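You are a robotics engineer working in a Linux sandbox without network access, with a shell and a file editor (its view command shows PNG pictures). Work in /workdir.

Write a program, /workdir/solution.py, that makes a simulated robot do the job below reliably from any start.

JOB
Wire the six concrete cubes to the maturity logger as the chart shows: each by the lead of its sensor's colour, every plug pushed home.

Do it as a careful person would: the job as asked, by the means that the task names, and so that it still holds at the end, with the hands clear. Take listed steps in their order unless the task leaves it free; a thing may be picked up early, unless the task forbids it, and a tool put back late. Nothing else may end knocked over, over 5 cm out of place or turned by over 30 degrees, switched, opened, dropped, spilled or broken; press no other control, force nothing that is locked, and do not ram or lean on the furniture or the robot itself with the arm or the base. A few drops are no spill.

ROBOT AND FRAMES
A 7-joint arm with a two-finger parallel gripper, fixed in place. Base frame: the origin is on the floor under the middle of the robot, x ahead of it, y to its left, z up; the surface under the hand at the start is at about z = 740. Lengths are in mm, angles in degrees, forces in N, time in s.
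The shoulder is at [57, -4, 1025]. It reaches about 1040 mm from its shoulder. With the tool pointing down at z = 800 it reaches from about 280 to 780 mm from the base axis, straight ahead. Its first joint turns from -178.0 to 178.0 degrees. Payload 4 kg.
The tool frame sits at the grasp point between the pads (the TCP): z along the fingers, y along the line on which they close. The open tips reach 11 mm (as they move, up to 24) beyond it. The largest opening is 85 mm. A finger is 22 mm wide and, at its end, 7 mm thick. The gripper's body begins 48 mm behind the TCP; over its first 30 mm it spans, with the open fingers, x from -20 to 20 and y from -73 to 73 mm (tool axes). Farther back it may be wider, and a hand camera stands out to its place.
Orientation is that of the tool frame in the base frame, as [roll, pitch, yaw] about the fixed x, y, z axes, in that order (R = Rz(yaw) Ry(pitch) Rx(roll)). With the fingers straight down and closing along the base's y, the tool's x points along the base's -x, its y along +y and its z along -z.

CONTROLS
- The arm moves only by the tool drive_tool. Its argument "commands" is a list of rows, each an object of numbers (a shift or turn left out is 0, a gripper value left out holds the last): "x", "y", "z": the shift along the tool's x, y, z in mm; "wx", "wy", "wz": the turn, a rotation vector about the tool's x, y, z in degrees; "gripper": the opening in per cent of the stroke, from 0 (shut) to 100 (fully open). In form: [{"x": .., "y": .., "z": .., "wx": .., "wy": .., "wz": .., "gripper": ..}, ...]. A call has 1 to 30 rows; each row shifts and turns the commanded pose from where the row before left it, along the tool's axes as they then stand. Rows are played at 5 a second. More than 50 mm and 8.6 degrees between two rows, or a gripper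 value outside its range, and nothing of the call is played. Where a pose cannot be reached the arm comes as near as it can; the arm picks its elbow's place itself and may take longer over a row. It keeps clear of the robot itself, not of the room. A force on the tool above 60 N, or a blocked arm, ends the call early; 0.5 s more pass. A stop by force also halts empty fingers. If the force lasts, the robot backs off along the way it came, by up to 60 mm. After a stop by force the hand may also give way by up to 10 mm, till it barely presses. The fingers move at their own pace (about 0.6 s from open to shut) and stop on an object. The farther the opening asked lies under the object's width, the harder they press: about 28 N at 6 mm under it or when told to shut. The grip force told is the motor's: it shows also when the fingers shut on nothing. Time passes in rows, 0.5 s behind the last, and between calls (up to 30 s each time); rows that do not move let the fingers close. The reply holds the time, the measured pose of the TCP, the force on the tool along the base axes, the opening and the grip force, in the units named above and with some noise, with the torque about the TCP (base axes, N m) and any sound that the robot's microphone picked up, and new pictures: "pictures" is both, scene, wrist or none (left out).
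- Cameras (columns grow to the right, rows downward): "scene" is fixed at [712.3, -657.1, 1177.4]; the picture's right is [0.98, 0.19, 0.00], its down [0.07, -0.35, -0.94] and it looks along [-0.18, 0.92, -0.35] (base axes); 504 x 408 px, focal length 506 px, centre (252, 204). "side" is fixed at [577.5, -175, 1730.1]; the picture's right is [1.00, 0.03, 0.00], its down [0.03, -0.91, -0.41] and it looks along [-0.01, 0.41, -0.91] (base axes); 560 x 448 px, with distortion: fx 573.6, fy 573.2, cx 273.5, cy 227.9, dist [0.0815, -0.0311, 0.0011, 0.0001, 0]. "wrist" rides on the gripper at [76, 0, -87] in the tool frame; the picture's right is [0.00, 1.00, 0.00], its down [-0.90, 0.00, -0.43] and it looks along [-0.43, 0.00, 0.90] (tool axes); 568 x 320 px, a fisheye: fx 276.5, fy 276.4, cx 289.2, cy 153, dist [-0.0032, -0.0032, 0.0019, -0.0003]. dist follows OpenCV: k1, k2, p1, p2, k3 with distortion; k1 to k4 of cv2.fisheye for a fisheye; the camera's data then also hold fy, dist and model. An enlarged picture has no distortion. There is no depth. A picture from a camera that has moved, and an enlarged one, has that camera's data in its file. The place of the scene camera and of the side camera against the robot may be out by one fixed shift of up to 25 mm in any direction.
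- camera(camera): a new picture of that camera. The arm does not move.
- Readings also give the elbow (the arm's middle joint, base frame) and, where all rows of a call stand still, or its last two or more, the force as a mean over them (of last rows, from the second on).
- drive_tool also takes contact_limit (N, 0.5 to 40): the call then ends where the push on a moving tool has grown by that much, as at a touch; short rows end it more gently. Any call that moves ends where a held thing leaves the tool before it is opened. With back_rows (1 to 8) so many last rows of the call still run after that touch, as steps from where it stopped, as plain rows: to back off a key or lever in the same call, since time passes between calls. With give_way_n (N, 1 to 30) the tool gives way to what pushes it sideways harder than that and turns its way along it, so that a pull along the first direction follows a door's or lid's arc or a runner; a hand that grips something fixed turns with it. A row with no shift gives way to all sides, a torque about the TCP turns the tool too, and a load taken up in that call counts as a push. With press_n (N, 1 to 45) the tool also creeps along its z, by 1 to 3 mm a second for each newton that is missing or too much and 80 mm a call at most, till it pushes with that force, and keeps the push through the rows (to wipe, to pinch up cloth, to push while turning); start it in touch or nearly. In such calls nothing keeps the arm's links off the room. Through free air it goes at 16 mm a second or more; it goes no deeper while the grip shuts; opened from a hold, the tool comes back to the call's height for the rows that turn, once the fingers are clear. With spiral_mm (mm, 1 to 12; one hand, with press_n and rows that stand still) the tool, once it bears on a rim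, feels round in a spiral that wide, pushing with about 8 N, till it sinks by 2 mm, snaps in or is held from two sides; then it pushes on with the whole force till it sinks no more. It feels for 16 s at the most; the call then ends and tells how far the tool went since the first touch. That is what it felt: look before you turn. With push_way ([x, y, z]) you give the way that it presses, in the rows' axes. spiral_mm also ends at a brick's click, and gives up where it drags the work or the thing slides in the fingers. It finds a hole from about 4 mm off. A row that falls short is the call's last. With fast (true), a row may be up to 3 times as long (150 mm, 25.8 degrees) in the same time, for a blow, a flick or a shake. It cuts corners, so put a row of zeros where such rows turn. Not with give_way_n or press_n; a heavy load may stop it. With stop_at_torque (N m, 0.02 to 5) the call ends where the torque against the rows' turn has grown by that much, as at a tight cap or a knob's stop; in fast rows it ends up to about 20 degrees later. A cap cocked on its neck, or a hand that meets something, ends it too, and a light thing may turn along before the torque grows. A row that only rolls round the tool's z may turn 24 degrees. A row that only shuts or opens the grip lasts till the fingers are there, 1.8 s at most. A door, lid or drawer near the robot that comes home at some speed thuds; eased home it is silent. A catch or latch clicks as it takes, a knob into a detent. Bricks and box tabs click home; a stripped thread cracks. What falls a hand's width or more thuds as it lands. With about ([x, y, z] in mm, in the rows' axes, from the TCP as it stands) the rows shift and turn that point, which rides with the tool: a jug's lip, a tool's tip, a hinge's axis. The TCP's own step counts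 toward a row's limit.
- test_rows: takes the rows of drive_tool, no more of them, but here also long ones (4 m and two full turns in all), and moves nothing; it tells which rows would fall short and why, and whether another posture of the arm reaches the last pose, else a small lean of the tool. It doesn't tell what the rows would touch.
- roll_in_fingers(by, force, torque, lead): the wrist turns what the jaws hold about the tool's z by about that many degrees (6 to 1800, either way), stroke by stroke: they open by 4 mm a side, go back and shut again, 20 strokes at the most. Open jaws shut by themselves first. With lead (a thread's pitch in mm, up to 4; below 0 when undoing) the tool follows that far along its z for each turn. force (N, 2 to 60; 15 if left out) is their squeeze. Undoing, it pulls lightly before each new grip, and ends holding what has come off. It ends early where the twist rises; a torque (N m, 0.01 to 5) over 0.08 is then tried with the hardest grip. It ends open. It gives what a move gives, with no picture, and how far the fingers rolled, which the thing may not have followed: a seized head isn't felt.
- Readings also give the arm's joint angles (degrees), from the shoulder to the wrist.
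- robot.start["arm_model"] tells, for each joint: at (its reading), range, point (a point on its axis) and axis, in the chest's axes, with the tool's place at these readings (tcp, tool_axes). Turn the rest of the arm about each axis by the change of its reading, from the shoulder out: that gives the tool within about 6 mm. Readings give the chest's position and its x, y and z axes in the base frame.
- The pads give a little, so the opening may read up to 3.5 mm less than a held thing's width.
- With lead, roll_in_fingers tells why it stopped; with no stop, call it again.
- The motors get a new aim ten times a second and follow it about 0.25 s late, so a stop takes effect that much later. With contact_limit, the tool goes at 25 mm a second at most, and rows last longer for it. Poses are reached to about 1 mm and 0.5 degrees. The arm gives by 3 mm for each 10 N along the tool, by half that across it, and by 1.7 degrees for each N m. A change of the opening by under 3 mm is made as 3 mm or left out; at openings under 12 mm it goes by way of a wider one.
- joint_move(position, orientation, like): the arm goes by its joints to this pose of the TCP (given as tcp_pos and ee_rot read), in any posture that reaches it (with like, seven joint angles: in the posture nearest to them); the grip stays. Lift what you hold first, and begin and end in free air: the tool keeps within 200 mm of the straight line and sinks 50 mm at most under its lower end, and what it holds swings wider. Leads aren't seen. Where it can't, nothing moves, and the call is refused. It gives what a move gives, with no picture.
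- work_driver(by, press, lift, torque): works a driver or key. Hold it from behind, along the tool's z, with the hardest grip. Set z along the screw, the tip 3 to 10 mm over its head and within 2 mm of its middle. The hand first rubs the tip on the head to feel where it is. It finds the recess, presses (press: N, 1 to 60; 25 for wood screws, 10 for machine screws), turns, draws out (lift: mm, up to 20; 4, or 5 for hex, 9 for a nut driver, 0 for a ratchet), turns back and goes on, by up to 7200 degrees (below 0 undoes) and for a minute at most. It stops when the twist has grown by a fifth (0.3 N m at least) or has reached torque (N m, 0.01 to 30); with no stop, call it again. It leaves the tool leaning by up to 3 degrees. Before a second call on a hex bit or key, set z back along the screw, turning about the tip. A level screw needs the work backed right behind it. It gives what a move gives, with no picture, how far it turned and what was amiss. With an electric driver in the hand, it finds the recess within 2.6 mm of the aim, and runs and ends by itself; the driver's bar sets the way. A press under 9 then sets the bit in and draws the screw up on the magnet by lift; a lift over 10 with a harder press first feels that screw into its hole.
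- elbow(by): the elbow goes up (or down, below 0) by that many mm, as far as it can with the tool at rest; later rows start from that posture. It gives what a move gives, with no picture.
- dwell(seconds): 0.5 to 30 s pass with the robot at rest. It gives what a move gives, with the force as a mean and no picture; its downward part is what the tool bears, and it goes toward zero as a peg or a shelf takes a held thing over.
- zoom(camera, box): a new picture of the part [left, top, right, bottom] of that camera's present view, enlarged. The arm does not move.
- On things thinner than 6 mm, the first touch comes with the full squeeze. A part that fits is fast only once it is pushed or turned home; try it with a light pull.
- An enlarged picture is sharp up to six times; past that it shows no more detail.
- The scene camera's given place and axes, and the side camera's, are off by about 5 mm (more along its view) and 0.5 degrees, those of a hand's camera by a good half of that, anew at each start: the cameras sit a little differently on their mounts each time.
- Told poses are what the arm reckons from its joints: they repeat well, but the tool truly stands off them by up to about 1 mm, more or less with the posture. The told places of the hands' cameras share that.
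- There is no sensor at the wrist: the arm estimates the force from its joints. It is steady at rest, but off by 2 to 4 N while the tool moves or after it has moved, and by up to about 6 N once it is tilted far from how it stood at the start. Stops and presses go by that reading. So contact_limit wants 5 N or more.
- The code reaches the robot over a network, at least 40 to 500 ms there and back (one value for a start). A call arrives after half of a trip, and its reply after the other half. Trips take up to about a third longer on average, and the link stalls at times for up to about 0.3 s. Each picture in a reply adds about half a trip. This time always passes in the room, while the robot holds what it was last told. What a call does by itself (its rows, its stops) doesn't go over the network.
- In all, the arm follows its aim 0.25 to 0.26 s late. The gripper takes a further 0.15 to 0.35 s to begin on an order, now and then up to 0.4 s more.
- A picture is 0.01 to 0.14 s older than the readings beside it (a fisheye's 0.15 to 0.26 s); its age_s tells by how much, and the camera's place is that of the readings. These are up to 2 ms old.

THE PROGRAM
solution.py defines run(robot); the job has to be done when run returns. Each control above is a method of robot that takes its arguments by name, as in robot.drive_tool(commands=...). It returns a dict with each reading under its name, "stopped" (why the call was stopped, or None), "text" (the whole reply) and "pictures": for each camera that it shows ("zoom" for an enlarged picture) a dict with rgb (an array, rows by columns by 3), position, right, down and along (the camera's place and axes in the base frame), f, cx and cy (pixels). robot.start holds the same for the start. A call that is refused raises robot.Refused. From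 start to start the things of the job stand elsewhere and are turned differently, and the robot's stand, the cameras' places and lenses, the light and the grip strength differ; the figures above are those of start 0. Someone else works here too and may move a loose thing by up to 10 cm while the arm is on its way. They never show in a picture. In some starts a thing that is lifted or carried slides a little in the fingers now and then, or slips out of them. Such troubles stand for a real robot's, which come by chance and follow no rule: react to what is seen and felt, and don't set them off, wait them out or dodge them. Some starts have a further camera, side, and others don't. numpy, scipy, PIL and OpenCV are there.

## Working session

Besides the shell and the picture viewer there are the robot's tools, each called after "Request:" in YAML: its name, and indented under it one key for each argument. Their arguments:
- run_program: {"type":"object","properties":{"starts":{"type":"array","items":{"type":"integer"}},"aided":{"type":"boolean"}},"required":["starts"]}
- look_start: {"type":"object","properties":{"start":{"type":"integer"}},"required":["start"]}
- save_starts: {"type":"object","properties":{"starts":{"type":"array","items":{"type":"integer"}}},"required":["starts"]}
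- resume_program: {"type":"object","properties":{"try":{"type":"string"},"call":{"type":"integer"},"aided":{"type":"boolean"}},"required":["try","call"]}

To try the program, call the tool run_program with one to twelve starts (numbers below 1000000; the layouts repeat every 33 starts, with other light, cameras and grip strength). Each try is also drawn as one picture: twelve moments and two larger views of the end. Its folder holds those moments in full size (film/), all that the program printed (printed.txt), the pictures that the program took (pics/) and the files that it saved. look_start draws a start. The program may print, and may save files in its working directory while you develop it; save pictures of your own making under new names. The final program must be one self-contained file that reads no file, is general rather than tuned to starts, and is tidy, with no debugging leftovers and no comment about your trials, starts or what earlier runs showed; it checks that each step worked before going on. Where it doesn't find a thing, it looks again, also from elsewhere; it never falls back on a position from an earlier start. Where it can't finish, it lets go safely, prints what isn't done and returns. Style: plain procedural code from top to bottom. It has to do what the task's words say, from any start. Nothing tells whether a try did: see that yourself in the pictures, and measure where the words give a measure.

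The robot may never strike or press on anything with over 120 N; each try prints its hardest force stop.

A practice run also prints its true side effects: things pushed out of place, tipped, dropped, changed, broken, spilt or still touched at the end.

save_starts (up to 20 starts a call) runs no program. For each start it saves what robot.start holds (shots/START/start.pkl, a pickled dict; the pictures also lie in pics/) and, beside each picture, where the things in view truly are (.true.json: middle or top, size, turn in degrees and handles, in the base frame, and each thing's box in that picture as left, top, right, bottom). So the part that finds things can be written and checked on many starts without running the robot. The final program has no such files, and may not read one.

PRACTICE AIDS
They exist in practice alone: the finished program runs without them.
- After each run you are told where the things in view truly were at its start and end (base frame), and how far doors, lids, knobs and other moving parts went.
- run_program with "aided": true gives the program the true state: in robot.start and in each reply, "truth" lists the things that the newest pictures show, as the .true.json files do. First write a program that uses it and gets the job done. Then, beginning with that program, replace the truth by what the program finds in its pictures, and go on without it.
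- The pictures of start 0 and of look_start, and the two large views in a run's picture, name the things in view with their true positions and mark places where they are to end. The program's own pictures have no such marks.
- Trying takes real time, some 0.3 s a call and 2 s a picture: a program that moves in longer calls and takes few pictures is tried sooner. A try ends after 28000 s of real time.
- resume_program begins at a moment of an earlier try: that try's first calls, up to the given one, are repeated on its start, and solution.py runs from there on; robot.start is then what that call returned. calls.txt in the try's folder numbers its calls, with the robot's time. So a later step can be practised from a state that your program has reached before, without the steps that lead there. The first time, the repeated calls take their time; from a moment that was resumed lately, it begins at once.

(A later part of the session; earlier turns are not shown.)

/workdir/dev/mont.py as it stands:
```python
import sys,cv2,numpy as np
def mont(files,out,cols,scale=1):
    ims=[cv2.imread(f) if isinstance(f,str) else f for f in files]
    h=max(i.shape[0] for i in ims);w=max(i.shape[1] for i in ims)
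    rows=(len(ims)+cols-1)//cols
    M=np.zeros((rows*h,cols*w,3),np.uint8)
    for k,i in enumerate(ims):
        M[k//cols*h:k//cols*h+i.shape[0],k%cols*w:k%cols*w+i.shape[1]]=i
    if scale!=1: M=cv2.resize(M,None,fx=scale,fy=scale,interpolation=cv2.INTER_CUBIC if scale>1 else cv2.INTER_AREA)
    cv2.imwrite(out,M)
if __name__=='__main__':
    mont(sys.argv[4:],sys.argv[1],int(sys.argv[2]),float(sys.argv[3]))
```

```bash
cd /workdir; cut -c1-260 runs/008_start2/log.txt
```

```text
54 #7 logger 0.97 [371.2, -219.3, 790.6] 269.86 [-0.3, 0.9, 3.4, 0.1, -0.3, 0.2] [6, 6, 6, 6, 6, 6] [-218.6, -311.8, 1024.8]
71 #9 cubes {'yellow': [317.0, -15.0], 'red': [-320.0, 23.0], 'blue': [193.0, -14.0], 'purple': [440.0, 13.0], 'green': [-450.0, 6.0], 'white': [-183.0, 3.0]}
78 #10 chart {'green': 4, 'red': 1, 'white': 5, 'blue': 2, 'yellow': 6, 'purple': 3} [-9.5, 366.4, 0.0]
88 #11 white logger [((0.97), [5.0, 142.0], 10, (0, [0.0, 50.0, 0.0])), ((0.96), [-0.0, 177.0], 9, (0, [0.0, 50.0, 0.0]))]
100 #12  near [((1.0), [0.0, -1.0], 1), ((1.0), [34.3, 5.0], 0)]
108 #12  take True touch 0.63 width 12.50 rest [0.4, -0.3, 1.9, -360.1, 0.2, 0.1]
108 #12  facing -75.00 spare 17.96 room 2.81
122 #14  hole 0.84 [0.0, 0.0] width 12.10 pose err [0.1, 0.3, 0.4, -360.0, -0.0, -0.0]
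126 #15  touch depth 6.99 [-1.2, -1.5, -7.4] None
130 #16  press snap None [0.8, -0.1, -17.4, -359.6, -1.5, 0.4] [-4.3, 1.6, 26.8] 11.70
142 #18 white sensor [((0.96), [0.0, 181.0], 19, (0, [0.0, 50.0, 0.0]))]
155 #19  near [((1.0), [-0.2, -0.5], 1)]
163 #19  take True touch 0.23 width 11.70 rest [-0.2, -0.2, 0.5, -360.1, 0.2, 0.1]
163 #19  facing -25.00 spare 16.85 room 3.03
176 #21  hole 0.98 [0.4, 0.6] width 11.70 pose err [-0.4, -0.5, -0.1, -359.8, 0.1, -0.1]
181 #22  touch depth 8.31 [-0.7, -0.6, -3.4] None
184 #23  press snap None [-0.1, -0.2, -15.5, -359.7, -1.1, 0.3] [-2.6, -2.6, 27.2] 11.70
197 #25 blue logger [((0.98), [78.0, 84.0], 174, (78, [160.0, 50.0, -7.0])), ((0.97), [82.0, 119.0], 174, (1, [0.0, 50.0, 0.0]))]
210 #26  near [((0.99), [0.0, 1.2], -3), ((0.99), [-34.5, 5.2], 2)]
218 #26  take True touch 0.93 width 12.50 rest [0.2, 0.0, 2.4, 0.1, 0.0, -0.1]
218 #26  facing -55.00 spare 14.84 room 3.20
236 #28  hole 0.85 [0.6, -0.2] width 12.50 pose err [0.7, -0.4, -0.1, -359.8, -0.0, 0.2]
241 #29  touch depth 5.26 [-1.5, 1.5, -0.7] None
244 #30  press None None [0.5, 0.5, -18.0, -360.1, -1.1, 0.3] [-2.8, 1.4, 24.4] 12.50
247 #31  spot [40.0, 170.0, 746.0] turn 0.00 cost 5.23
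265 #31  laid [-0.5, -0.3, 0.8, 0.2, 0.1, 0.1] 12.50
279 #32 blue logger [((0.99), [68.0, 75.0], -153, (77, [0.0, 40.0, 7.0])), ((0.99), [45.0, 170.0], 158, (0, [0.0, 50.0, 0.0]))]
292 #33  near [((1.0), [-0.1, 0.4], 1)]
300 #33  take True touch 0.83 width 11.70 rest [0.1, -0.6, 2.1, 0.1, -0.1, 0.1]
300 #33  facing -55.00 spare 14.84 room 3.73
318 #35  hole 0.84 [0.4, -0.1] width 11.70 pose err [0.0, -0.2, 0.2, -359.9, -0.0, 0.2]
322 #36  touch depth 7.18 [-0.3, -0.4, -7.4] None
326 #37  press None None [0.9, 0.6, -16.6, -359.9, -1.5, -0.1] [-4.6, 0.6, 25.0] 11.70
329 #38  spot [-20.0, 170.0, 746.0] turn 0.00 cost 5.16
346 #38  laid [0.3, 0.5, 1.0, -0.1, 0.1, 0.1] 11.70
360 #39 blue logger [((0.99), [-10.0, 166.0], 72, (50, [0.0, 10.0, 0.0])), ((0.99), [73.0, 63.0], -158, None)]
367 #40  near [((0.98), [-0.5, -0.3], -2)]
376 #40  take False touch 1.04 width 12.50 rest [0.5, -0.7, 2.1, -359.9, -0.0, -0.0]
376 #40  spot [-20.0, 230.0, 746.0] turn -45.00 cost 14.26
384 #40  laid [-0.1, -0.6, 0.8, -0.2, 0.2, -0.1] 12.50
395 #41 blue logger [((0.99), [73.0, 63.0], -158, None), ((0.98), [-20.0, 229.0], 23, (0, [0.0, 50.0, 0.0]))]
409 #42  near [((1.0), [-0.2, -0.7], 0)]
416 #42  take True touch 0.43 width 12.50 rest [0.0, -0.4, 1.3, -359.9, -0.1, 0.1]
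416 #42  facing -55.00 spare 14.80 room 2.82
430 #44  hole 0.85 [0.5, -0.3] width 12.50 pose err [-1.0, -0.4, 0.0, -359.8, 0.1, 0.1]
434 #45  touch depth 5.76 [-0.5, -0.4, -5.7] None
438 #46  press snap None [0.4, -0.1, -16.4, -360.0, -1.4, 0.3] [-6.5, -1.0, 27.8] 11.70
449 #48 blue sensor [((0.97), [80.0, 89.0], 3, (71, [-170.0, 40.0, 7.0]))]
463 #49  near [((1.0), [-0.9, -0.2], 1)]
471 #49  take False touch 0.72 width 11.70 rest [0.6, -0.1, 1.9, -360.0, -0.1, -0.2]
471 #49  spot [80.0, 150.0, 746.0] turn -15.00 cost 7.90
479 #49  laid [0.9, -0.2, 1.6, -0.0, 0.0, 0.1] 11.30
494 #50 blue sensor [((0.99), [81.0, 157.0], 12, (0, [0.0, 50.0, 0.0]))]
506 #51  near [((1.0), [-0.5, -0.4], 0)]
514 #51  take True touch 0.53 width 11.70 rest [-0.4, -0.4, 1.4, -360.0, 0.0, -0.1]
514 #51  facing -90.00 spare 31.14 room 2.89
528 #53  hole 0.97 [0.4, 0.4] width 11.70 pose err [-0.1, 1.0, 0.4, 0.0, 0.1, -0.2]
532 #54  touch depth 6.85 [-1.4, -1.0, -5.5] None
536 #55  press None None [0.7, -0.6, -17.5, -359.5, -1.3, 0.6] [-6.4, 5.5, 24.9] 11.70
539 #56  spot [60.0, 190.0, 746.0] turn 0.00 cost 3.26
551 #56  laid [0.3, -0.5, 0.6, 0.2, 0.1, 0.1] 11.70
566 #57 blue sensor [((0.99), [51.0, 191.0], 21, (0, [0.0, 50.0, 0.0]))]
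578 #58  near [((1.0), [-0.1, -0.9], 1)]
587 #58  take True touch 0.53 width 11.70 rest [-0.2, 0.4, 1.3, -359.9, 0.0, 0.2]
587 #58  facing -90.00 spare 31.20 room 3.71
600 #60  hole 0.98 [1.0, -0.4] width 11.70 pose err [-0.0, 0.7, -0.7, -0.1, -0.3, -0.2]
605 #61  touch depth 6.46 [-3.3, -1.0, -7.4] None
608 #62  press snap None [0.6, -0.9, -18.4, -359.8, -1.0, 0.2] [-6.8, 5.9, 25.7] 11.70
622 #64 yellow logger [((0.68), [-84.0, 278.0], 16, (0, [0.0, 50.0, 0.0]))]
634 #65  near [((0.68), [-25.5, -11.1], -6)]
642 #65  take True touch 0.43 width 11.70 rest [0.2, 0.1, 1.3, -359.8, -0.1, 0.0]
642 #65  facing -90.00 spare 13.44 room 1.00
655 #67  hole 0.83 [0.2, 0.2] width 11.70 pose err [-0.7, 0.3, -0.4, -359.8, 0.2, 0.2]
660 #68  touch depth 8.55 [-1.9, 0.1, -1.7] None
663 #69  press snap None [0.7, -0.2, -18.0, 0.1, -1.4, 0.6] [-6.4, 2.0, 27.4] 11.70
676 #71 yellow sensor [((0.69), [-75.0, 301.0], 53, (0, [0.0, 50.0, 0.0]))]
689 #72  near [((0.68), [1.9, 3.6], 7)]
697 #72  take True touch 0.73 width 11.70 rest [0.0, -0.5, 1.5, -360.0, 0.2, -0.1]
697 #72  facing -90.00 spare 40.69 room 2.81
711 #74  hole 0.98 [-0.0, 0.4] width 11.70 pose err [0.2, -0.2, -0.1, -0.1, -0.1, 0.2]
715 #75  touch depth 7.19 [0.2, -0.7, -8.9] None
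719 #76  press None None [0.7, -0.7, -17.3, -359.7, -1.4, 0.5] [-6.9, 9.1, 25.2] 11.70
722 #77  spot [-40.0, 270.0, 746.0] turn -30.00 cost 9.90
734 #77  laid [0.8, 0.3, 0.9, 0.3, 0.2, 0.0] 11.70
749 #78 yellow sensor [((0.61), [-46.0, 271.0], 24, (0, [0.0, 50.0, 0.0]))]
762 #79  near [((0.56), [2.9, 1.3], 6)]
770 #79  take True touch 0.43 width 12.50 rest [0.9, 0.2, 0.9, -359.8, -0.3, 0.1]
770 #79  facing -90.00 spare 40.84 room 3.05
784 #81  hole 0.99 [1.2, -3.0] width 12.50 pose err [1.1, 0.5, 0.0, -0.1, -0.4, -0.2]
789 #82  touch depth 6.67 [1.3, 0.9, -7.1] None
792 #83  press snap None [0.9, -0.9, -16.3, -359.7, -1.4, 0.8] [-5.6, 10.5, 25.3] 11.70
807 #85 red logger [((0.98), [44.0, 307.0], 162, (8, [-8.0, 50.0, 0.0])), ((0.96), [25.0, 277.0], 154, (0, [0.0, 50.0, 0.0]))]
818 #86  near [((0.99), [0.9, 0.5], -1), ((0.99), [31.1, -17.9], 5)]
826 #86  take True touch 1.03 width 11.70 rest [0.6, -0.1, 2.1, 0.1, -0.2, -0.1]
826 #86  facing 95.00 spare 22.09 room 0.90
841 #88  hole 0.86 [-0.2, 0.2] width 11.70 pose err [0.0, 0.5, 0.0, -360.1, -0.0, 0.0]
846 #89  touch depth 8.86 [2.8, -0.8, -0.3] None
849 #90  press snap None [0.3, -0.3, -18.3, -360.1, -0.8, 0.1] [0.0, -0.2, 29.0] 11.70
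862 #92 red sensor [((0.98), [41.0, 319.0], 114, (0, [0.0, 50.0, 0.0]))]
873 #93  near [((1.0), [0.9, -0.0], 0)]
881 #93  take True touch 1.13 width 11.70 rest [-0.4, -0.8, 1.1, -0.3, 0.3, -0.1]
881 #93  facing -135.00 spare 15.27 room 4.22
893 #95  hole 0.98 [0.8, 0.3] width 11.70 pose err [-0.4, 0.3, 0.3, 0.3, -0.0, -0.1]
899 #96  touch depth 12.58 [-1.5, -1.2, -4.7] None
902 #97  press snap None [-0.1, -0.6, -18.9, -0.7, -1.1, 0.0] [-4.8, -3.5, 29.1] 11.70
916 #99 purple logger [((0.98), [119.0, 203.0], 159, (0, [0.0, 50.0, 0.0])), ((0.95), [146.0, 154.0], 152, (0, [0.0, 50.0, 0.0]))]
928 #100  near [((1.0), [1.2, 0.5], -2), ((0.97), [-47.4, -25.4], -3)]
936 #100  take True touch 1.13 width 11.70 rest [1.8, -0.7, 1.4, 0.3, 0.0, -0.1]
936 #100  facing -60.00 spare 16.94 room 3.21
955 #102  hole 0.81 [0.7, 0.0] width 11.70 pose err [-0.4, 0.1, 0.2, -360.3, -0.3, 0.2]
960 #103  touch depth 5.57 [1.3, 0.5, -7.0] None
963 #104  press None None [1.1, 0.3, -15.3, -359.6, -1.1, 0.7] [-0.1, 2.1, 23.4] 11.70
966 #105  spot [60.0, 190.0, 746.0] turn 0.00 cost 4.93
984 #105  laid [0.4, -0.3, 1.1, 0.2, -0.1, -0.0] 11.70
999 #106 purple logger [((0.98), [67.0, 195.0], 123, (13, [8.0, 50.0, 0.0])), ((0.7), [137.0, 148.0], 154, (3, [0.0, 50.0, 0.0]))]
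1011 #107  near [((0.7), [-0.1, 2.6], 3)]
1018 #108  near [((0.65), [0.0, -2.6], -3)]
1025 #109  near [((0.68), [1.3, 1.6], 1)]
1034 #109  take True touch 1.03 width 11.70 rest [0.2, -0.2, 1.5, 0.2, 0.0, -0.1]
1034 #109  facing -60.00 spare 16.94 room 3.29
1052 #111  hole 0.79 [0.5, 0.1] width 11.70 pose err [-0.5, -0.3, 0.3, -360.2, 0.2, -0.1]
1056 #112  touch depth 0.85 [-1.2, -0.2, -0.8] None
1075 #113  press None None [5.0, -2.3, -1.3, -359.6, -0.7, -0.5] [-0.5, 3.2, 6.9] 11.70
1078 #114  spot [120.0, 230.0, 746.0] turn -15.00 cost 9.61
1095 #114  laid [0.7, -0.1, 5.2, 0.1, 0.3, -0.1] 11.70
1109 #115 purple logger [((0.84), [121.0, 243.0], 140, (78, [-160.0, 20.0, 0.0])), ((0.81), [114.0, 229.0], -4, (28, [16.0, 50.0, 0.0]))]
1122 #116  near [((0.86), [14.2, -7.1], 140), ((0.81), [0.4, -0.1], -2)]
1130 #116  take True touch 0.43 width 12.50 rest [-0.1, -0.4, 1.7, -360.0, -0.3, 0.1]
1130 #116  facing -60.00 spare 16.98 room 4.43
1143 #118  hole 0.82 [0.8, -0.2] width 11.70 pose err [-0.5, 0.2, 0.0, -359.9, -0.0, 0.1]
1148 #119  touch depth 4.65 [-0.2, -0.9, -7.0] None
1151 #120  press None None [1.0, -0.0, -16.1, -359.5, -1.6, 0.3] [-1.2, -0.5, 24.0] 11.30
1154 #121  spot [80.0, 270.0, 746.0] turn 0.00 cost 4.06
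1167 #121  laid [0.1, 0.6, 1.0, -0.2, -0.1, -0.1] 11.70
1182 #122 purple logger [((0.91), [75.0, 273.0], 8, (23, [16.0, 50.0, 0.0])), ((0.68), [101.0, 106.0], -30, (28, [16.0, 50.0, 0.0]))]
1194 #123  near [((0.91), [-0.0, 0.0], 2)]
1202 #123  take True touch 0.63 width 12.10 rest [0.8, 0.3, 0.9, -360.0, -0.1, -0.1]
1202 #123  facing -60.00 spare 16.90 room 1.36
1216 #125  hole 0.79 [0.4, -0.0] width 11.70 pose err [-0.7, -0.2, -0.3, -360.1, 0.2, -0.0]
1220 #126  touch depth 1.20 [0.7, 0.4, -2.7] None
1228 #127  press None stopped in row 8: it sank and bears again, or is held from two sides; the commanded pose is now the measured one [-0.4, -1.2, -15.8, -359.0, -9.0, 0.1] [-1.0, -0.1, -1.8] 11.70
1231 #128  spot [0.0, 270.0, 746.0] turn 0.00 cost 5.90
1244 #128  laid [0.0, 0.1, 2.1, -0.0, -0.0, 0.1] 11.70
1259 #129 purple logger [((0.92), [-1.0, 270.0], 23, (19, [16.0, 50.0, 0.0])), ((0.73), [102.0, 105.0], -31, (20, [8.0, 50.0, 0.0]))]
1272 #130  near [((0.92), [0.3, -0.8], -1)]
1280 #130  take True touch 0.33 width 11.70 rest [0.4, -0.1, 0.8, -359.7, -0.1, 0.1]
1280 #130  facing -60.00 spare 16.90 room 1.16
1294 #132  hole 0.70 [0.2, -0.1] width 11.70 pose err [-0.2, 0.5, -0.2, -359.9, -0.2, -0.1]
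1298 #133  touch depth 4.71 [0.5, -0.7, -6.4] None
1302 #134  press None None [0.6, -0.1, -11.1, -359.9, -1.4, 0.4] [-6.2, -1.2, 29.0] 11.70
1305 #135  spot [-60.0, 290.0, 746.0] turn 0.00 cost 4.90
1318 #135  laid [0.4, -0.4, 0.7, -0.1, -0.1, 0.0] 11.70
1333 #136 purple logger [((0.98), [-57.0, 284.0], 18, (0, [0.0, 50.0, 0.0])), ((0.84), [96.0, 98.0], -55, (64, [170.0, 20.0, 0.0]))]
1346 #137  near [((1.0), [0.1, -0.4], -1)]
1354 #137  take True touch 0.53 width 11.70 rest [0.3, 0.4, 0.8, -359.6, 0.0, -0.1]
1354 #137  facing -60.00 spare 16.93 room 3.47
1367 #139  hole 0.81 [0.3, 0.1] width 11.70 pose err [1.2, 1.3, -0.1, -359.9, -0.2, 0.2]
1371 #140  touch depth 6.83 [-0.7, -2.4, -7.9] None
1374 #141  press None None [0.4, -0.1, -14.4, -359.4, -1.5, 0.4] [-4.9, 0.5, 27.0] 11.70
1378 #142  spot [-120.0, 290.0, 746.0] turn 0.00 cost 5.07
1390 #142  laid [0.6, 0.1, 1.5, -0.3, 0.1, 0.1] 11.70
1404 #143 purple logger [((0.98), [-122.0, 289.0], 8, (0, [0.0, 50.0, 0.0])), ((0.69), [87.0, 91.0], -80, (52, [-10.0, 20.0, 0.0]))]
1417 #144  near [((1.0), [-0.6, -1.0], -3)]
1425 #144  take True touch 0.43 width 11.30 rest [0.5, 0.0, 1.2, -360.1, 0.2, -0.1]
1425 #144  facing -60.00 spare 16.92 room 3.20
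1438 #146  hole 0.81 [0.0, 0.0] width 11.70 pose err [-0.5, 0.9, -0.5, -360.0, -0.0, 0.0]
1442 #147  touch depth 5.48 [0.7, -0.3, -5.2] None
1446 #148  press None None [0.7, -0.3, -14.4, -359.6, -1.2, 0.2] [-4.7, 0.1, 26.1] 11.70
1449 #149  spot [-200.0, 250.0, 746.0] turn 0.00 cost 7.04
1461 #149  laid [0.4, -0.3, 0.8, 0.2, 0.2, 0.1] 11.70
1476 #150 purple logger [((0.91), [-206.0, 251.0], 3, (0, [0.0, 50.0, 0.0])), ((0.72), [88.0, 89.0], -75, (54, [-10.0, 30.0, 0.0]))]
1488 #151  near [((0.99), [-1.3, -1.7], -1)]
1496 #151  take True touch 0.43 width 11.70 rest [0.1, 0.1, 1.6, -360.0, 0.2, -0.0]
1496 #151  facing -60.00 spare 16.94 room 3.31
1510 #153  hole 0.19 [4.5, -0.3] width 11.70 pose err [-0.8, 1.0, -0.3, -359.9, 0.2, -0.3]
1514 #154  touch depth -0.01 [-0.1, -0.9, -1.2] None
1520 #155  press None stopped in row 8: it sank and bears again, or is held from two sides; the commanded pose is now the measured one [-1.7, -1.7, -19.1, -359.0, -7.9, -0.3] [-2.2, 1.9, 0.7] 11.70
1523 #156  spot [-180.0, 290.0, 746.0] turn 0.00 cost 3.80
1535 #156  laid [0.5, -0.1, 2.8, 0.1, 0.2, 0.3] 11.70
1549 #157 green logger [((0.97), [-98.0, 207.0], -3, (0, [0.0, 50.0, 0.0])), ((0.97), [-122.0, 140.0], -16, (65, [170.0, 10.0, 0.0]))]
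1563 #158  near [((0.99), [-0.2, -1.1], 1)]
1571 #158  take True touch 0.63 width 11.70 rest [0.5, -0.2, 1.4, -359.9, -0.2, 0.1]
1571 #158  facing 120.00 spare 32.15 room 3.04
1587 #160  hole 0.84 [0.4, 0.2] width 11.70 pose err [0.3, -0.1, -0.2, -359.8, 0.1, 0.1]
1592 #161  touch depth 8.17 [1.6, -1.6, -1.0] None
1595 #162  press snap None [0.1, -0.0, -18.1, -360.1, -0.8, 0.0] [-1.2, 0.7, 29.6] 11.70
1607 #164 green sensor [((0.98), [-122.0, 134.0], -34, (16, [-8.0, 50.0, 0.0]))]
1620 #165  near [((0.98), [-1.7, -1.2], 3)]
1629 #165  take True touch 0.33 width 6.20 rest [0.7, 0.8, 3.5, -360.1, 0.2, 0.0]
1644 #166 green sensor [((0.65), [-108.0, 126.0], -31, (50, [0.0, 10.0, 0.0]))]
1657 #167  near [((0.58), [-3.2, 1.1], -9)]
1666 #167  take False touch 1.04 width 11.70 rest [-0.4, -0.1, 1.9, -360.0, 0.2, 0.0]
1666 #167  spot [-80.0, 150.0, 746.0] turn 0.00 cost 3.22
1672 #167  laid [0.2, -0.3, 0.6, 0.0, 0.0, 0.0] 11.30
1687 #168 green sensor [((0.98), [-81.0, 150.0], -37, (0, [0.0, 50.0, 0.0]))]
1699 #169  near [((0.99), [-1.7, -1.6], 0)]
1707 #169  take True touch 0.43 width 11.70 rest [0.3, -0.7, 1.6, -360.3, 0.1, 0.2]
1707 #169  facing -110.00 spare 17.54 room 2.80
1726 #171  hole 0.95 [1.3, 0.5] width 11.70 pose err [-0.3, 0.1, 0.6, 0.1, -0.1, -0.1]
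1731 #172  touch depth 0.07 [-4.0, 1.2, -1.2] None
1748 #173  press None stopped in row 8: it sank and bears again, or is held from two sides; the commanded pose is now the measured one [-8.9, 0.1, -16.7, -1.1, -1.7, -0.5] [-2.4, 1.2, -1.2] 11.30
1751 #174  spot [-40.0, 170.0, 746.0] turn 0.00 cost 3.58
1770 #174  laid [1.0, 0.2, 9.4, 0.1, -0.2, -0.2] 11.70
1785 #175 green sensor [((0.98), [-39.0, 174.0], -14, (0, [0.0, 50.0, 0.0]))]
1798 #176  near [((0.99), [-0.5, -0.8], 1)]
1805 #176  take True touch 0.53 width 12.50 rest [-0.0, -0.7, 1.4, -359.8, -0.1, -0.1]
1805 #176  facing -110.00 spare 17.49 room 2.53
1824 #178  hole 0.95 [1.2, 0.7] width 12.50 pose err [0.6, -0.8, -0.8, 0.0, -0.1, 0.0]
1829 #179  touch depth 9.58 [-1.5, -0.2, -3.7] None
1833 #180  press snap None [0.2, 0.2, -17.5, -0.7, -1.0, 0.0] [-4.8, -4.0, 26.8] 12.10
```

View /workdir/runs/008_start2/film.png

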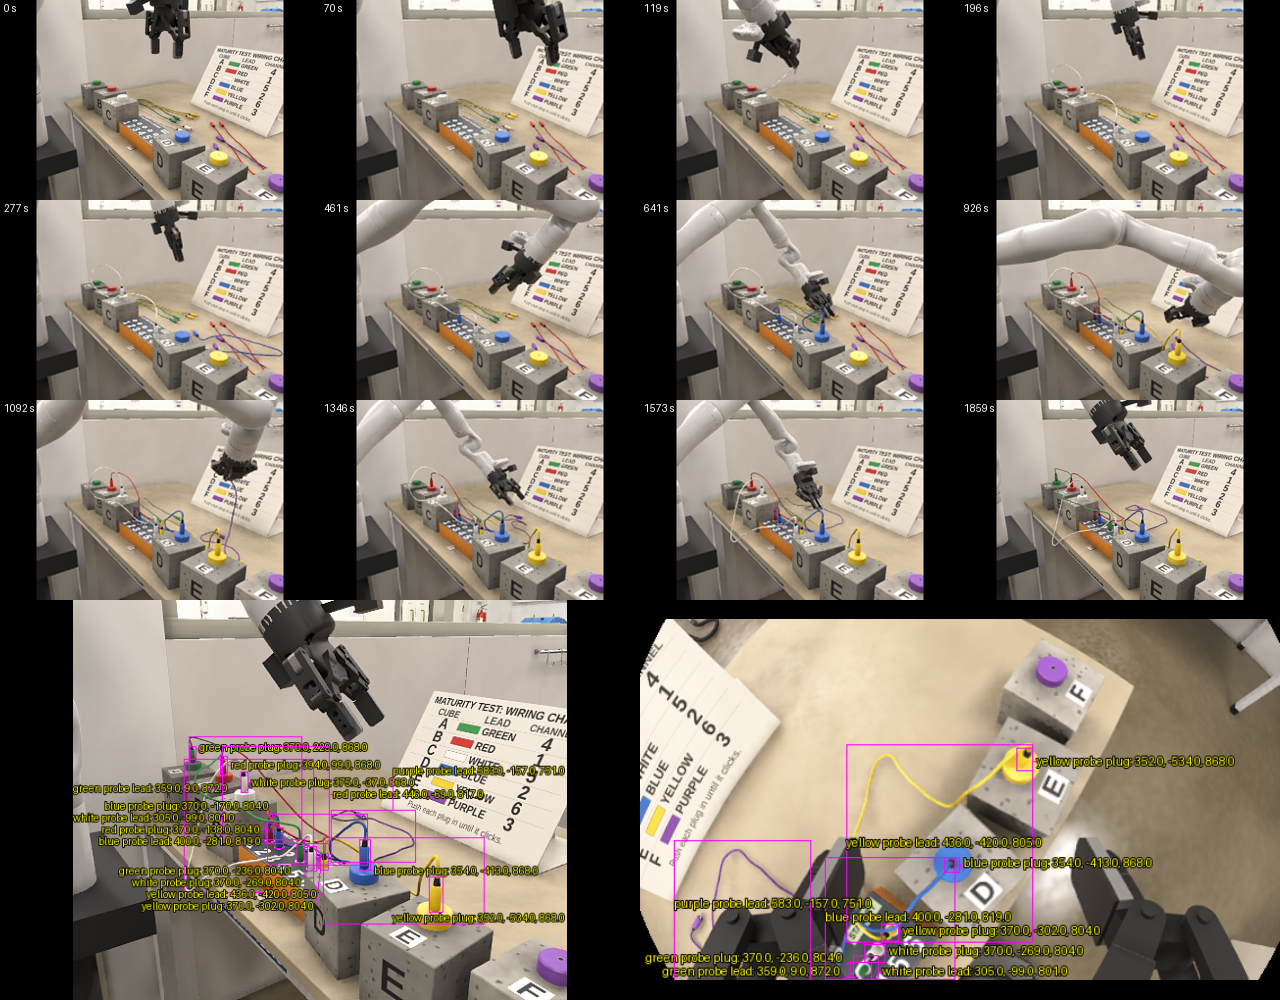

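```bash
cd /workdir; ls -l --time-style=full-iso solution.py runs/008_start*/film.png runs/008_start2/log.txt | cut -c25-; ls runs/008_start2/pics | head -5; ls runs/008_start2/pics | wc -l; head -30 runs/008_start2/calls.txt | cut -c1-150
cat > dev/pics.py <<'E'
import sys,glob,cv2,numpy as np
from mont import mont
run=glob.glob('/workdir/runs/%s_start%s'%(sys.argv[1].zfill(3),sys.argv[2]))[0]
cols=int(sys.argv[3]);sc=float(sys.argv[4])
fs=sorted(glob.glob(run+'/pics/*zoom.png'),key=lambda f:int(f.split('/')[-1].split('_')[0]))
want=[]
for a in sys.argv[5:]:
    if '-' in a[1:]: x,y=a.split('-');want+=range(int(x),int(y)+1)
    else: want.append(int(a))
ims=[]
for n in want:
    i=cv2.imread(fs[n-1 if n>0 else n]);cv2.putText(i,'#%d'%n,(5,35),0,1.2,(255,0,255),3);ims.append(i)
mont(ims,'/workdir/dev/a.png',cols,sc)
E
python3 dev/pics.py 8 2 5 0.5 13-17 27-31 139-142 153 110-114
```

```text
 1517008 1970-01-01 00:00:00.000000000 +0000 runs/008_start0/film.png
 1389113 1970-01-01 00:00:00.000000000 +0000 runs/008_start13/film.png
 1510495 1970-01-01 00:00:00.000000000 +0000 runs/008_start2/film.png
   15222 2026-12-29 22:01:36.244592324 +0000 runs/008_start2/log.txt
 1472572 1970-01-01 00:00:00.000000000 +0000 runs/008_start6/film.png
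   54764 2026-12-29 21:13:05.564094544 +0000 solution.py
000_scene.json
000_scene.png
000_side.json
000_side.png
000_wrist.json
374
1 6.9 s joint_move
2 7.9 s dwell
3 8.0 s zoom
4 9.3 s joint_move
5 10.3 s dwell
6 10.4 s zoom
7 17.6 s joint_move
8 18.6 s dwell
9 18.7 s zoom
10 23.6 s joint_move
11 24.6 s dwell
12 24.7 s zoom
13 25.8 s drive_tool
14 36.5 s joint_move
15 37.7 s drive_tool
16 38.7 s dwell
17 38.8 s zoom
18 40.3 s drive_tool
19 46.0 s joint_move
20 47.2 s drive_tool
21 48.2 s dwell
22 48.3 s zoom
23 53.1 s joint_move
24 54.2 s dwell
25 54.2 s zoom
26 62.8 s joint_move
27 63.9 s dwell
28 63.9 s zoom
29 69.8 s joint_move
30 70.8 s dwell
```

View /workdir/dev/a.png

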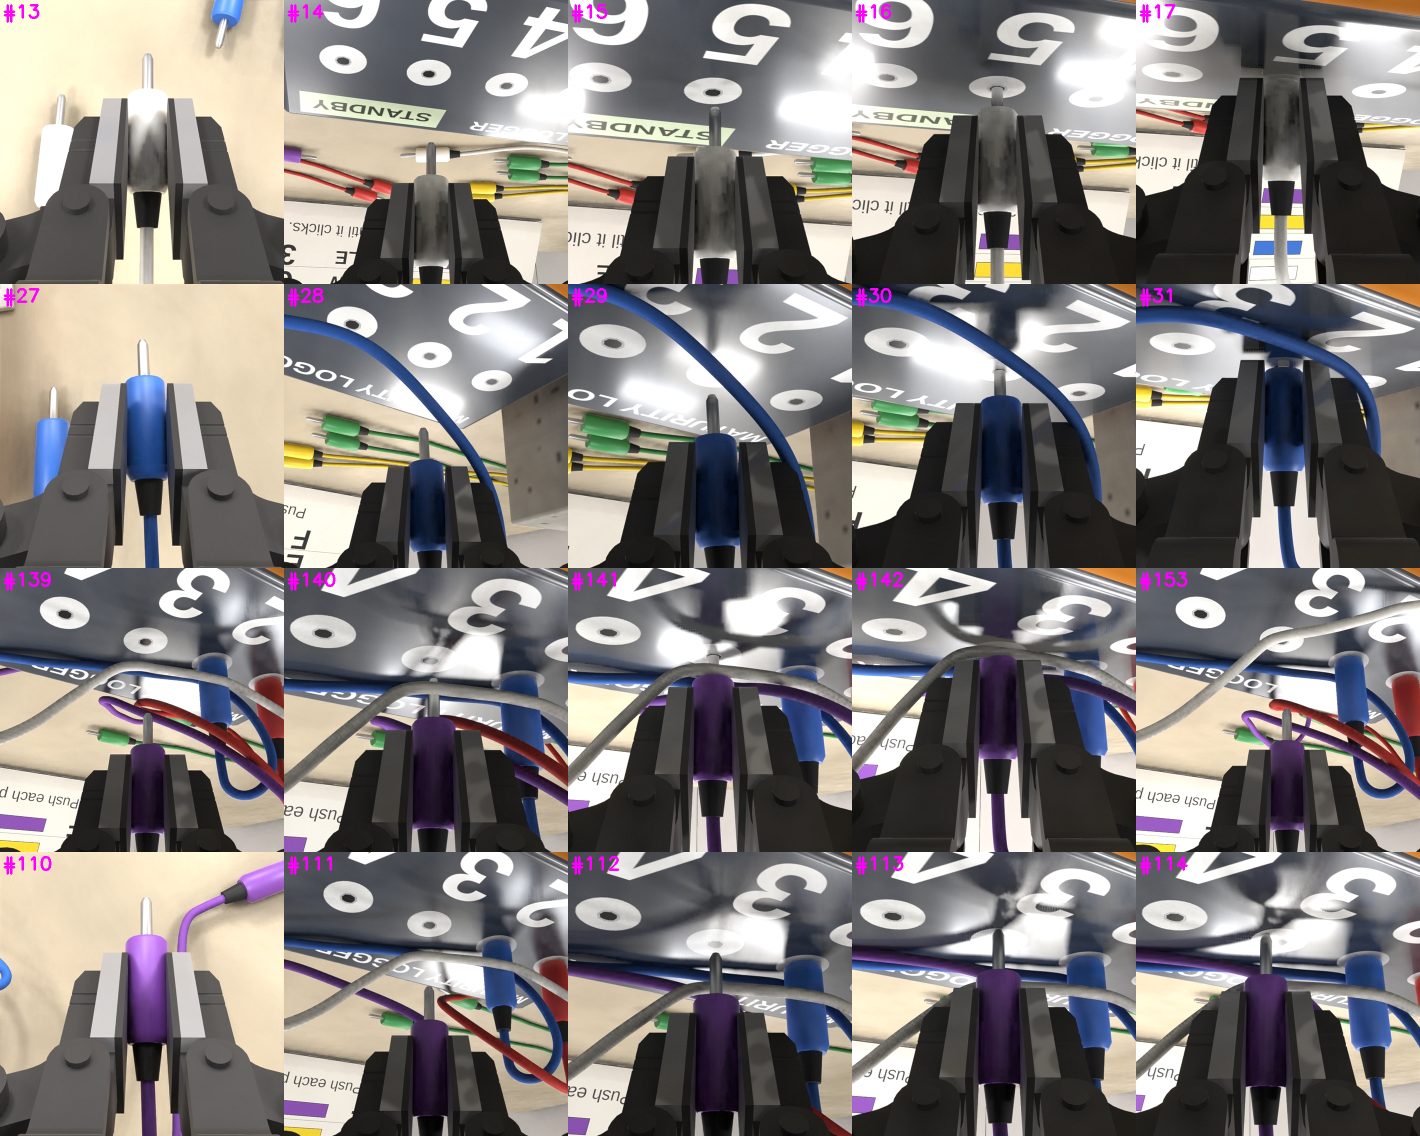

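```bash
cd /workdir; for s in 0 6 13; do echo "== $s"; grep -E "touch depth|press" runs/008_start$s/log.txt | awk '/touch depth/{d=$5;next}{printf "%s d%s %s z%s f%s | ", $2,d,$4,$(NF-7),$(NF-1)}'; echo; done; ls -l --time-style=full-iso runs/008_start*/log.txt | cut -c25-
```

```text
== 0
#18 d10.87 snap z-15.3, f28.6] | #29 d6.01 snap z-17.1, f23.0] | #38 d8.28 None z-13.0, f28.6] | #45 d8.29 None z-12.5, f29.7] | #58 d8.76 None z-15.7, f26.7] | #65 d2.87 None z-7.2, f8.9] | #88 d6.89 snap z-16.9, f26.0] | #101 d9.90 snap z-20.0, f28.3] | #108 d8.62 snap z-15.1, f29.4] | #162 d6.68 None z-17.1, f23.9] | #172 d-4.93 None z-13.1, f1.0] | 
== 6
#16 d7.60 snap z-17.2, f29.9] | #23 d8.11 snap z-18.2, f27.6] | #32 d1.64 None z-6.4, f2.3] | #43 d0.75 None z-6.2, f0.1] | #62 d7.37 snap z-17.8, f27.2] | #69 d0.49 snap z-17.0, f2.8] | #76 d2.12 snap z-19.5, f2.5] | #83 d1.89 None z-19.8, f1.8] | #90 d4.65 None z-15.9, f23.8] | #100 d1.08 snap z-19.0, f1.7] | #107 d9.03 snap z-15.8, f4.6] | #137 d8.35 snap z-17.9, f29.7] | 
== 13
#18 d11.56 snap z-17.6, f29.4] | #25 d8.08 snap z-17.8, f18.9] | #34 d10.37 snap z-18.2, f26.9] | #58 d2.13 snap z-18.6, f1.7] | #65 d4.03 snap z-17.3, f28.3] | #74 d11.45 None z-18.2, f28.8] | #81 d7.56 snap z-17.8, f28.0] | #91 d8.39 snap z-16.9, f29.3] | #98 d2.68 None z-19.6, f-0.9] | #108 d4.09 None z-6.0, f28.7] | #115 d9.70 snap z-17.4, f27.0] | #140 d8.77 None z-10.0, f30.6] | #147 d-3.43 None z0.2, f10.1] | #159 d2.18 snap z-19.5, f0.3] | #170 d1.71 snap z-20.3, f1.6] | 
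 16097 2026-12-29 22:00:52.640625366 +0000 runs/008_start0/log.txt
 14469 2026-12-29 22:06:04.083341407 +0000 runs/008_start13/log.txt
 15222 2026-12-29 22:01:36.244592324 +0000 runs/008_start2/log.txt
 15957 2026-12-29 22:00:38.348406343 +0000 runs/008_start6/log.txt
```

```bash
cd /workdir; cut -c1-200 runs/008_start0/log.txt | sed -n '1,200p' | grep -vE "hole 0.[89]|laid|near \[\(\((1.0|0.9)" | sed 's/ rest .*//; s/spare.*//' | head -120
```

```text
56 #7 logger 0.97 [522.0, 70.6, 790.1] 316.01 [-4.0, 1.2, -0.5, 0.0, 0.4, -1.3] [6, 6, 6, 6, 6, 6] [-283.3, -371.7, 1024.8]
70 #9 cubes {'yellow': [322.0, -24.0], 'red': [-314.0, 16.0], 'blue': [192.0, 9.0], 'purple': [448.0, 27.0], 'white': [-187.0, 59.0], 'green': [-435.0, 37.0]}
79 #10 chart {'green': 4, 'red': 1, 'white': 5, 'blue': 2, 'yellow': 6, 'purple': 3} [32.2, 346.1, 0.0]
89 #11 blue logger [((0.97), [126.0, 88.0], -163, (73, [170.0, 20.0, -7.0])), ((0.66), [116.0, 123.0], -169, (55, [0.0, 10.0, 0.0]))]
112 #12  take False touch -0.27 width 11.60
112 #12  spot [100.0, 250.0, 746.0] turn -75.00 cost 25.43
135 #13 blue logger [((1.0), [94.0, 247.0], 115, (0, [0.0, 50.0, 0.0])), ((0.93), [125.0, 88.0], 176, (70, [170.0, 10.0, -7.0]))]
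156 #14  take True touch -0.27 width 11.60
156 #14  facing -75.00 
179 #17  touch depth 10.87 [0.2, 0.1, -5.2] None
183 #18  press snap None [0.9, 0.7, -15.3, -359.4, -1.4, 0.5] [-8.5, -1.9, 28.6] 11.60
197 #20 blue sensor [((0.73), [124.0, 82.0], 164, (92, [170.0, 50.0, -7.0]))]
209 #21  near [((0.88), [-4.0, 1.6], -2)]
218 #21  take False touch -0.97 width 11.60
218 #21  spot [-20.0, 150.0, 746.0] turn 30.00 cost 44.11
241 #22 blue sensor [((0.88), [-31.0, 146.0], 148, (57, [0.0, 10.0, 0.0]))]
252 #23  near [((0.82), [0.7, 0.5], -3)]
262 #23  take False touch 0.13 width 12.40
262 #23  spot [-40.0, 270.0, 746.0] turn 0.00 cost 9.89
282 #24 blue sensor [((0.99), [-42.0, 263.0], 113, (0, [0.0, 50.0, 0.0]))]
303 #25  take True touch -0.57 width 11.60
303 #25  facing -90.00 
326 #28  touch depth 6.01 [-0.3, -1.8, 1.4] None
330 #29  press snap None [1.9, 2.3, -17.1, -359.7, -1.3, 0.6] [-2.7, 0.4, 23.0] 11.60
344 #31 white logger [((0.96), [-66.0, 92.0], 9, (63, [-170.0, 30.0, 7.0])), ((0.94), [-72.0, 127.0], 9, (50, [-180.0, 20.0, 0.0]))]
367 #32  take False touch -0.07 width 12.10
367 #32  spot [20.0, 130.0, 746.0] turn -30.00 cost 13.40
389 #33 white logger [((0.97), [-66.0, 90.0], 9, (66, [-170.0, 30.0, 7.0])), ((0.89), [20.0, 126.0], -18, (0, [0.0, 50.0, 0.0]))]
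411 #34  take True touch -0.67 width 11.60
411 #34  facing -90.00 
430 #37  touch depth 8.28 [-1.2, -1.2, 1.2] None
433 #38  press None None [1.1, 1.1, -13.0, -359.5, -1.4, 0.1] [-5.2, -0.1, 28.6] 11.60
436 #39  spot [60.0, 150.0, 746.0] turn 0.00 cost 8.21
464 #40 white logger [((0.96), [-77.0, 83.0], -119, (54, [-180.0, -20.0, 0.0])), ((0.92), [56.0, 142.0], 17, (5, [0.0, 50.0, 0.0]))]
485 #41  take True touch -1.17 width 11.60
485 #41  facing -90.00 
504 #44  touch depth 8.29 [-0.1, -3.0, -1.3] None
508 #45  press None None [1.2, 1.0, -12.5, -359.6, -1.9, 0.5] [-6.5, -3.3, 29.7] 11.60
511 #46  spot [0.0, 270.0, 746.0] turn 0.00 cost 11.30
526 #47 white logger [((0.98), [-91.0, 83.0], -153, (58, [10.0, 40.0, 0.0]))]
550 #48  take False touch -0.37 width 11.60
550 #48  spot [-140.0, 150.0, 746.0] turn -30.00 cost 12.54
573 #49 white logger [((0.94), [-142.0, 147.0], 161, (4, [0.0, 50.0, 0.0]))]
589 #50  take True touch 81.33 width None
603 #51 white logger [((0.94), [-142.0, 147.0], 161, (56, [170.0, 50.0, 0.0]))]
625 #52  take False touch -0.67 width 11.60
625 #52  spot [-40.0, 150.0, 746.0] turn 15.00 cost 24.32
647 #53 white logger [((0.91), [-59.0, 160.0], 133, (9, [8.0, 50.0, 0.0]))]
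668 #54  take True touch -0.17 width 11.60
668 #54  facing -90.00 
693 #57  touch depth 8.76 [-0.8, -3.6, 1.5] None
697 #58  press None None [2.0, 2.0, -15.7, -359.7, -1.8, 0.4] [-3.7, -1.7, 26.7] 11.60
700 #59  spot [-60.0, 270.0, 746.0] turn 0.00 cost 8.70
732 #60 white logger [((0.8), [-64.0, 269.0], 128, (0, [0.0, 50.0, 0.0]))]
753 #61  take True touch -0.47 width 12.10
753 #61  facing -90.00 
777 #64  touch depth 2.87 [-1.4, -2.6, 1.7] None
795 #65  press None None [-2.3, -0.1, -7.2, -363.8, -2.4, 0.2] [-1.6, -2.8, 8.9] 11.60
799 #66  spot [-20.0, 270.0, 746.0] turn 0.00 cost 3.47
831 #67 red logger [((0.81), [174.0, 274.0], 64, (96, [20.0, 20.0, 0.0])), ((0.75), [160.0, 283.0], 72, (77, [20.0, 20.0, 0.0]))]
846 #68  take False touch 10.63 width None
855 #69 red logger [((0.84), [175.0, 274.0], 64, (98, [20.0, 20.0, 0.0])), ((0.81), [160.0, 282.0], 69, (83, [10.0, 30.0, 0.0]))]
869 #70  take False touch 10.89 width None
878 #71 red logger [((0.85), [176.0, 275.0], 65, (96, [20.0, 40.0, 0.0])), ((0.82), [160.0, 283.0], 68, (83, [10.0, 30.0, 0.0]))]
894 #72  take False touch 10.83 width None
903 #73 red logger [((0.87), [176.0, 276.0], 65, (98, [20.0, 40.0, 0.0])), ((0.85), [160.0, 283.0], 69, (82, [10.0, 20.0, 0.0]))]
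917 #74  take False touch 10.89 width None
927 #75 red logger [((0.89), [176.0, 276.0], 66, (96, [20.0, 20.0, 0.0])), ((0.85), [161.0, 284.0], 69, (79, [10.0, 30.0, 0.0]))]
941 #76  take False touch 10.89 width None
950 #77 red logger [((0.88), [176.0, 277.0], 66, (98, [20.0, 20.0, 0.0])), ((0.86), [160.0, 284.0], 70, (80, [10.0, 20.0, 0.0]))]
964 #78  take False touch 10.79 width None
973 #79 red logger [((0.83), [176.0, 278.0], 67, (96, [20.0, 20.0, 0.0])), ((0.81), [161.0, 285.0], 70, (82, [10.0, 20.0, 0.0]))]
987 #80  take False touch 10.89 width None
996 #81 red logger [((0.84), [176.0, 278.0], 67, (96, [20.0, 20.0, 0.0])), ((0.82), [161.0, 286.0], 69, (82, [10.0, 20.0, 0.0]))]
1010 #82  take False touch 10.83 width None
1019 #83 yellow logger [((0.82), [-113.0, 267.0], -26, (8, [8.0, 50.0, 0.0])), ((0.8), [-128.0, 237.0], -28, (57, [-180.0, 30.0, 0.0]))]
1031 #84  near [((0.81), [2.9, -0.1], 0), ((0.8), [-29.4, -11.8], -4)]
1040 #84  take True touch -0.77 width 12.40
1040 #84  facing -90.00 
1060 #87  touch depth 6.89 [-0.6, -2.5, 1.0] None
1064 #88  press snap None [1.4, 1.2, -16.9, -359.2, -1.8, 0.4] [-5.5, -1.6, 26.0] 11.60
1077 #90 yellow sensor [((0.79), [-128.0, 232.0], -3, (57, [0.0, 10.0, 0.0]))]
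1087 #91  near [((0.69), [2.6, 1.2], 1)]
1096 #91  take False touch 0.14 width 11.60
1096 #91  spot [20.0, 270.0, 746.0] turn 0.00 cost 12.09
1115 #92 yellow sensor [((0.62), [15.0, 270.0], -15, (8, [0.0, 50.0, 0.0]))]
1126 #93  near [((0.86), [3.8, -0.8], 9)]
1134 #93  take True touch -0.87 width 11.60
1134 #93  facing -90.00 
1139 #94  spot [-60.0, 230.0, 746.0] turn 0.00 cost 7.09
1166 #96 yellow sensor [((0.76), [-62.0, 228.0], -15, (0, [0.0, 50.0, 0.0]))]
1186 #97  take True touch -0.77 width 12.40
1186 #97  facing -90.00 
1204 #100  touch depth 9.90 [-1.3, -1.8, 1.2] None
1208 #101  press snap None [1.3, 1.1, -20.0, -359.8, -1.0, 0.0] [-9.2, 2.3, 28.3] 12.10
1223 #103 green logger [((0.99), [-10.0, 153.0], -16, (0, [0.0, 50.0, 0.0])), ((0.98), [65.0, 209.0], -108, (52, [-180.0, 20.0, 0.0]))]
1244 #104  take True touch -0.87 width 11.60
1244 #104  facing -90.00 
1263 #107  touch depth 8.62 [0.3, -0.6, 2.1] None
1267 #108  press snap None [0.0, 0.6, -15.1, -359.7, -1.8, 0.6] [-6.4, -2.0, 29.4] 11.60
1280 #110 green sensor [((0.99), [52.0, 208.0], -78, (50, [0.0, 10.0, 0.0]))]
1303 #111  take False touch -0.56 width 12.10
1303 #111  spot [-20.0, 150.0, 746.0] turn 45.00 cost 16.42
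1326 #112 green sensor [((0.99), [-5.0, 120.0], -100, (50, [-180.0, 10.0, 0.0]))]
1349 #114  near [((0.88), [1.5, 1.3], 4)]
1381 #116  near [((0.88), [1.7, 1.7], 1)]
1394 #117 green sensor [((0.99), [-4.0, 121.0], -99, (50, [-180.0, 10.0, 0.0]))]
1416 #119  near [((0.88), [1.2, 1.7], 1)]
1448 #121  near [((0.88), [1.4, 1.6], 0)]
1460 #122 green sensor [((0.99), [-5.0, 121.0], -100, (50, [-180.0, 10.0, 0.0]))]
1483 #124  near [((0.88), [1.9, 1.4], 2)]
1515 #126  near [((0.88), [1.9, 1.6], 2)]
1527 #127 green sensor [((0.99), [-4.0, 120.0], -99, (50, [-180.0, 10.0, 0.0]))]
1550 #129  near [((0.88), [1.5, 2.0], 1)]
1582 #131  near [((0.88), [1.2, 2.0], 3)]
1594 #132 green sensor [((0.99), [-5.0, 120.0], -99, (50, [-180.0, 10.0, 0.0]))]
1617 #134  near [((0.88), [1.7, 1.4], 2)]
1649 #136  near [((0.88), [1.0, 2.0], 3)]
1661 #137 green sensor [((0.99), [-4.0, 120.0], -99, (50, [-180.0, 10.0, 0.0]))]
1684 #139  near [((0.88), [1.8, 1.0], 2)]
```

```bash
cd /workdir; cat > dev/ends.py <<'E'
import sys,glob,cv2,numpy as np
from mont import mont
ims=[]
for run in sorted(glob.glob('/workdir/runs/%s_start*'%sys.argv[1].zfill(3))):
    if len(sys.argv)>3 and run.split('start')[1] not in sys.argv[3:]: continue
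    fs=sorted(glob.glob(run+'/pics/*zoom.png'),key=lambda f:int(f.split('/')[-1].split('_')[0]))
    for f in fs[-3:]:
        i=cv2.imread(f)[:430];cv2.putText(i,run.split('start')[1],(5,35),0,1.2,(255,0,255),3);ims.append(i)
mont(ims,'/workdir/dev/b.png',3 if len(ims)<=12 else 6,float(sys.argv[2]))
E
python3 dev/ends.py 8 0.8
```

```text
(no output)
```

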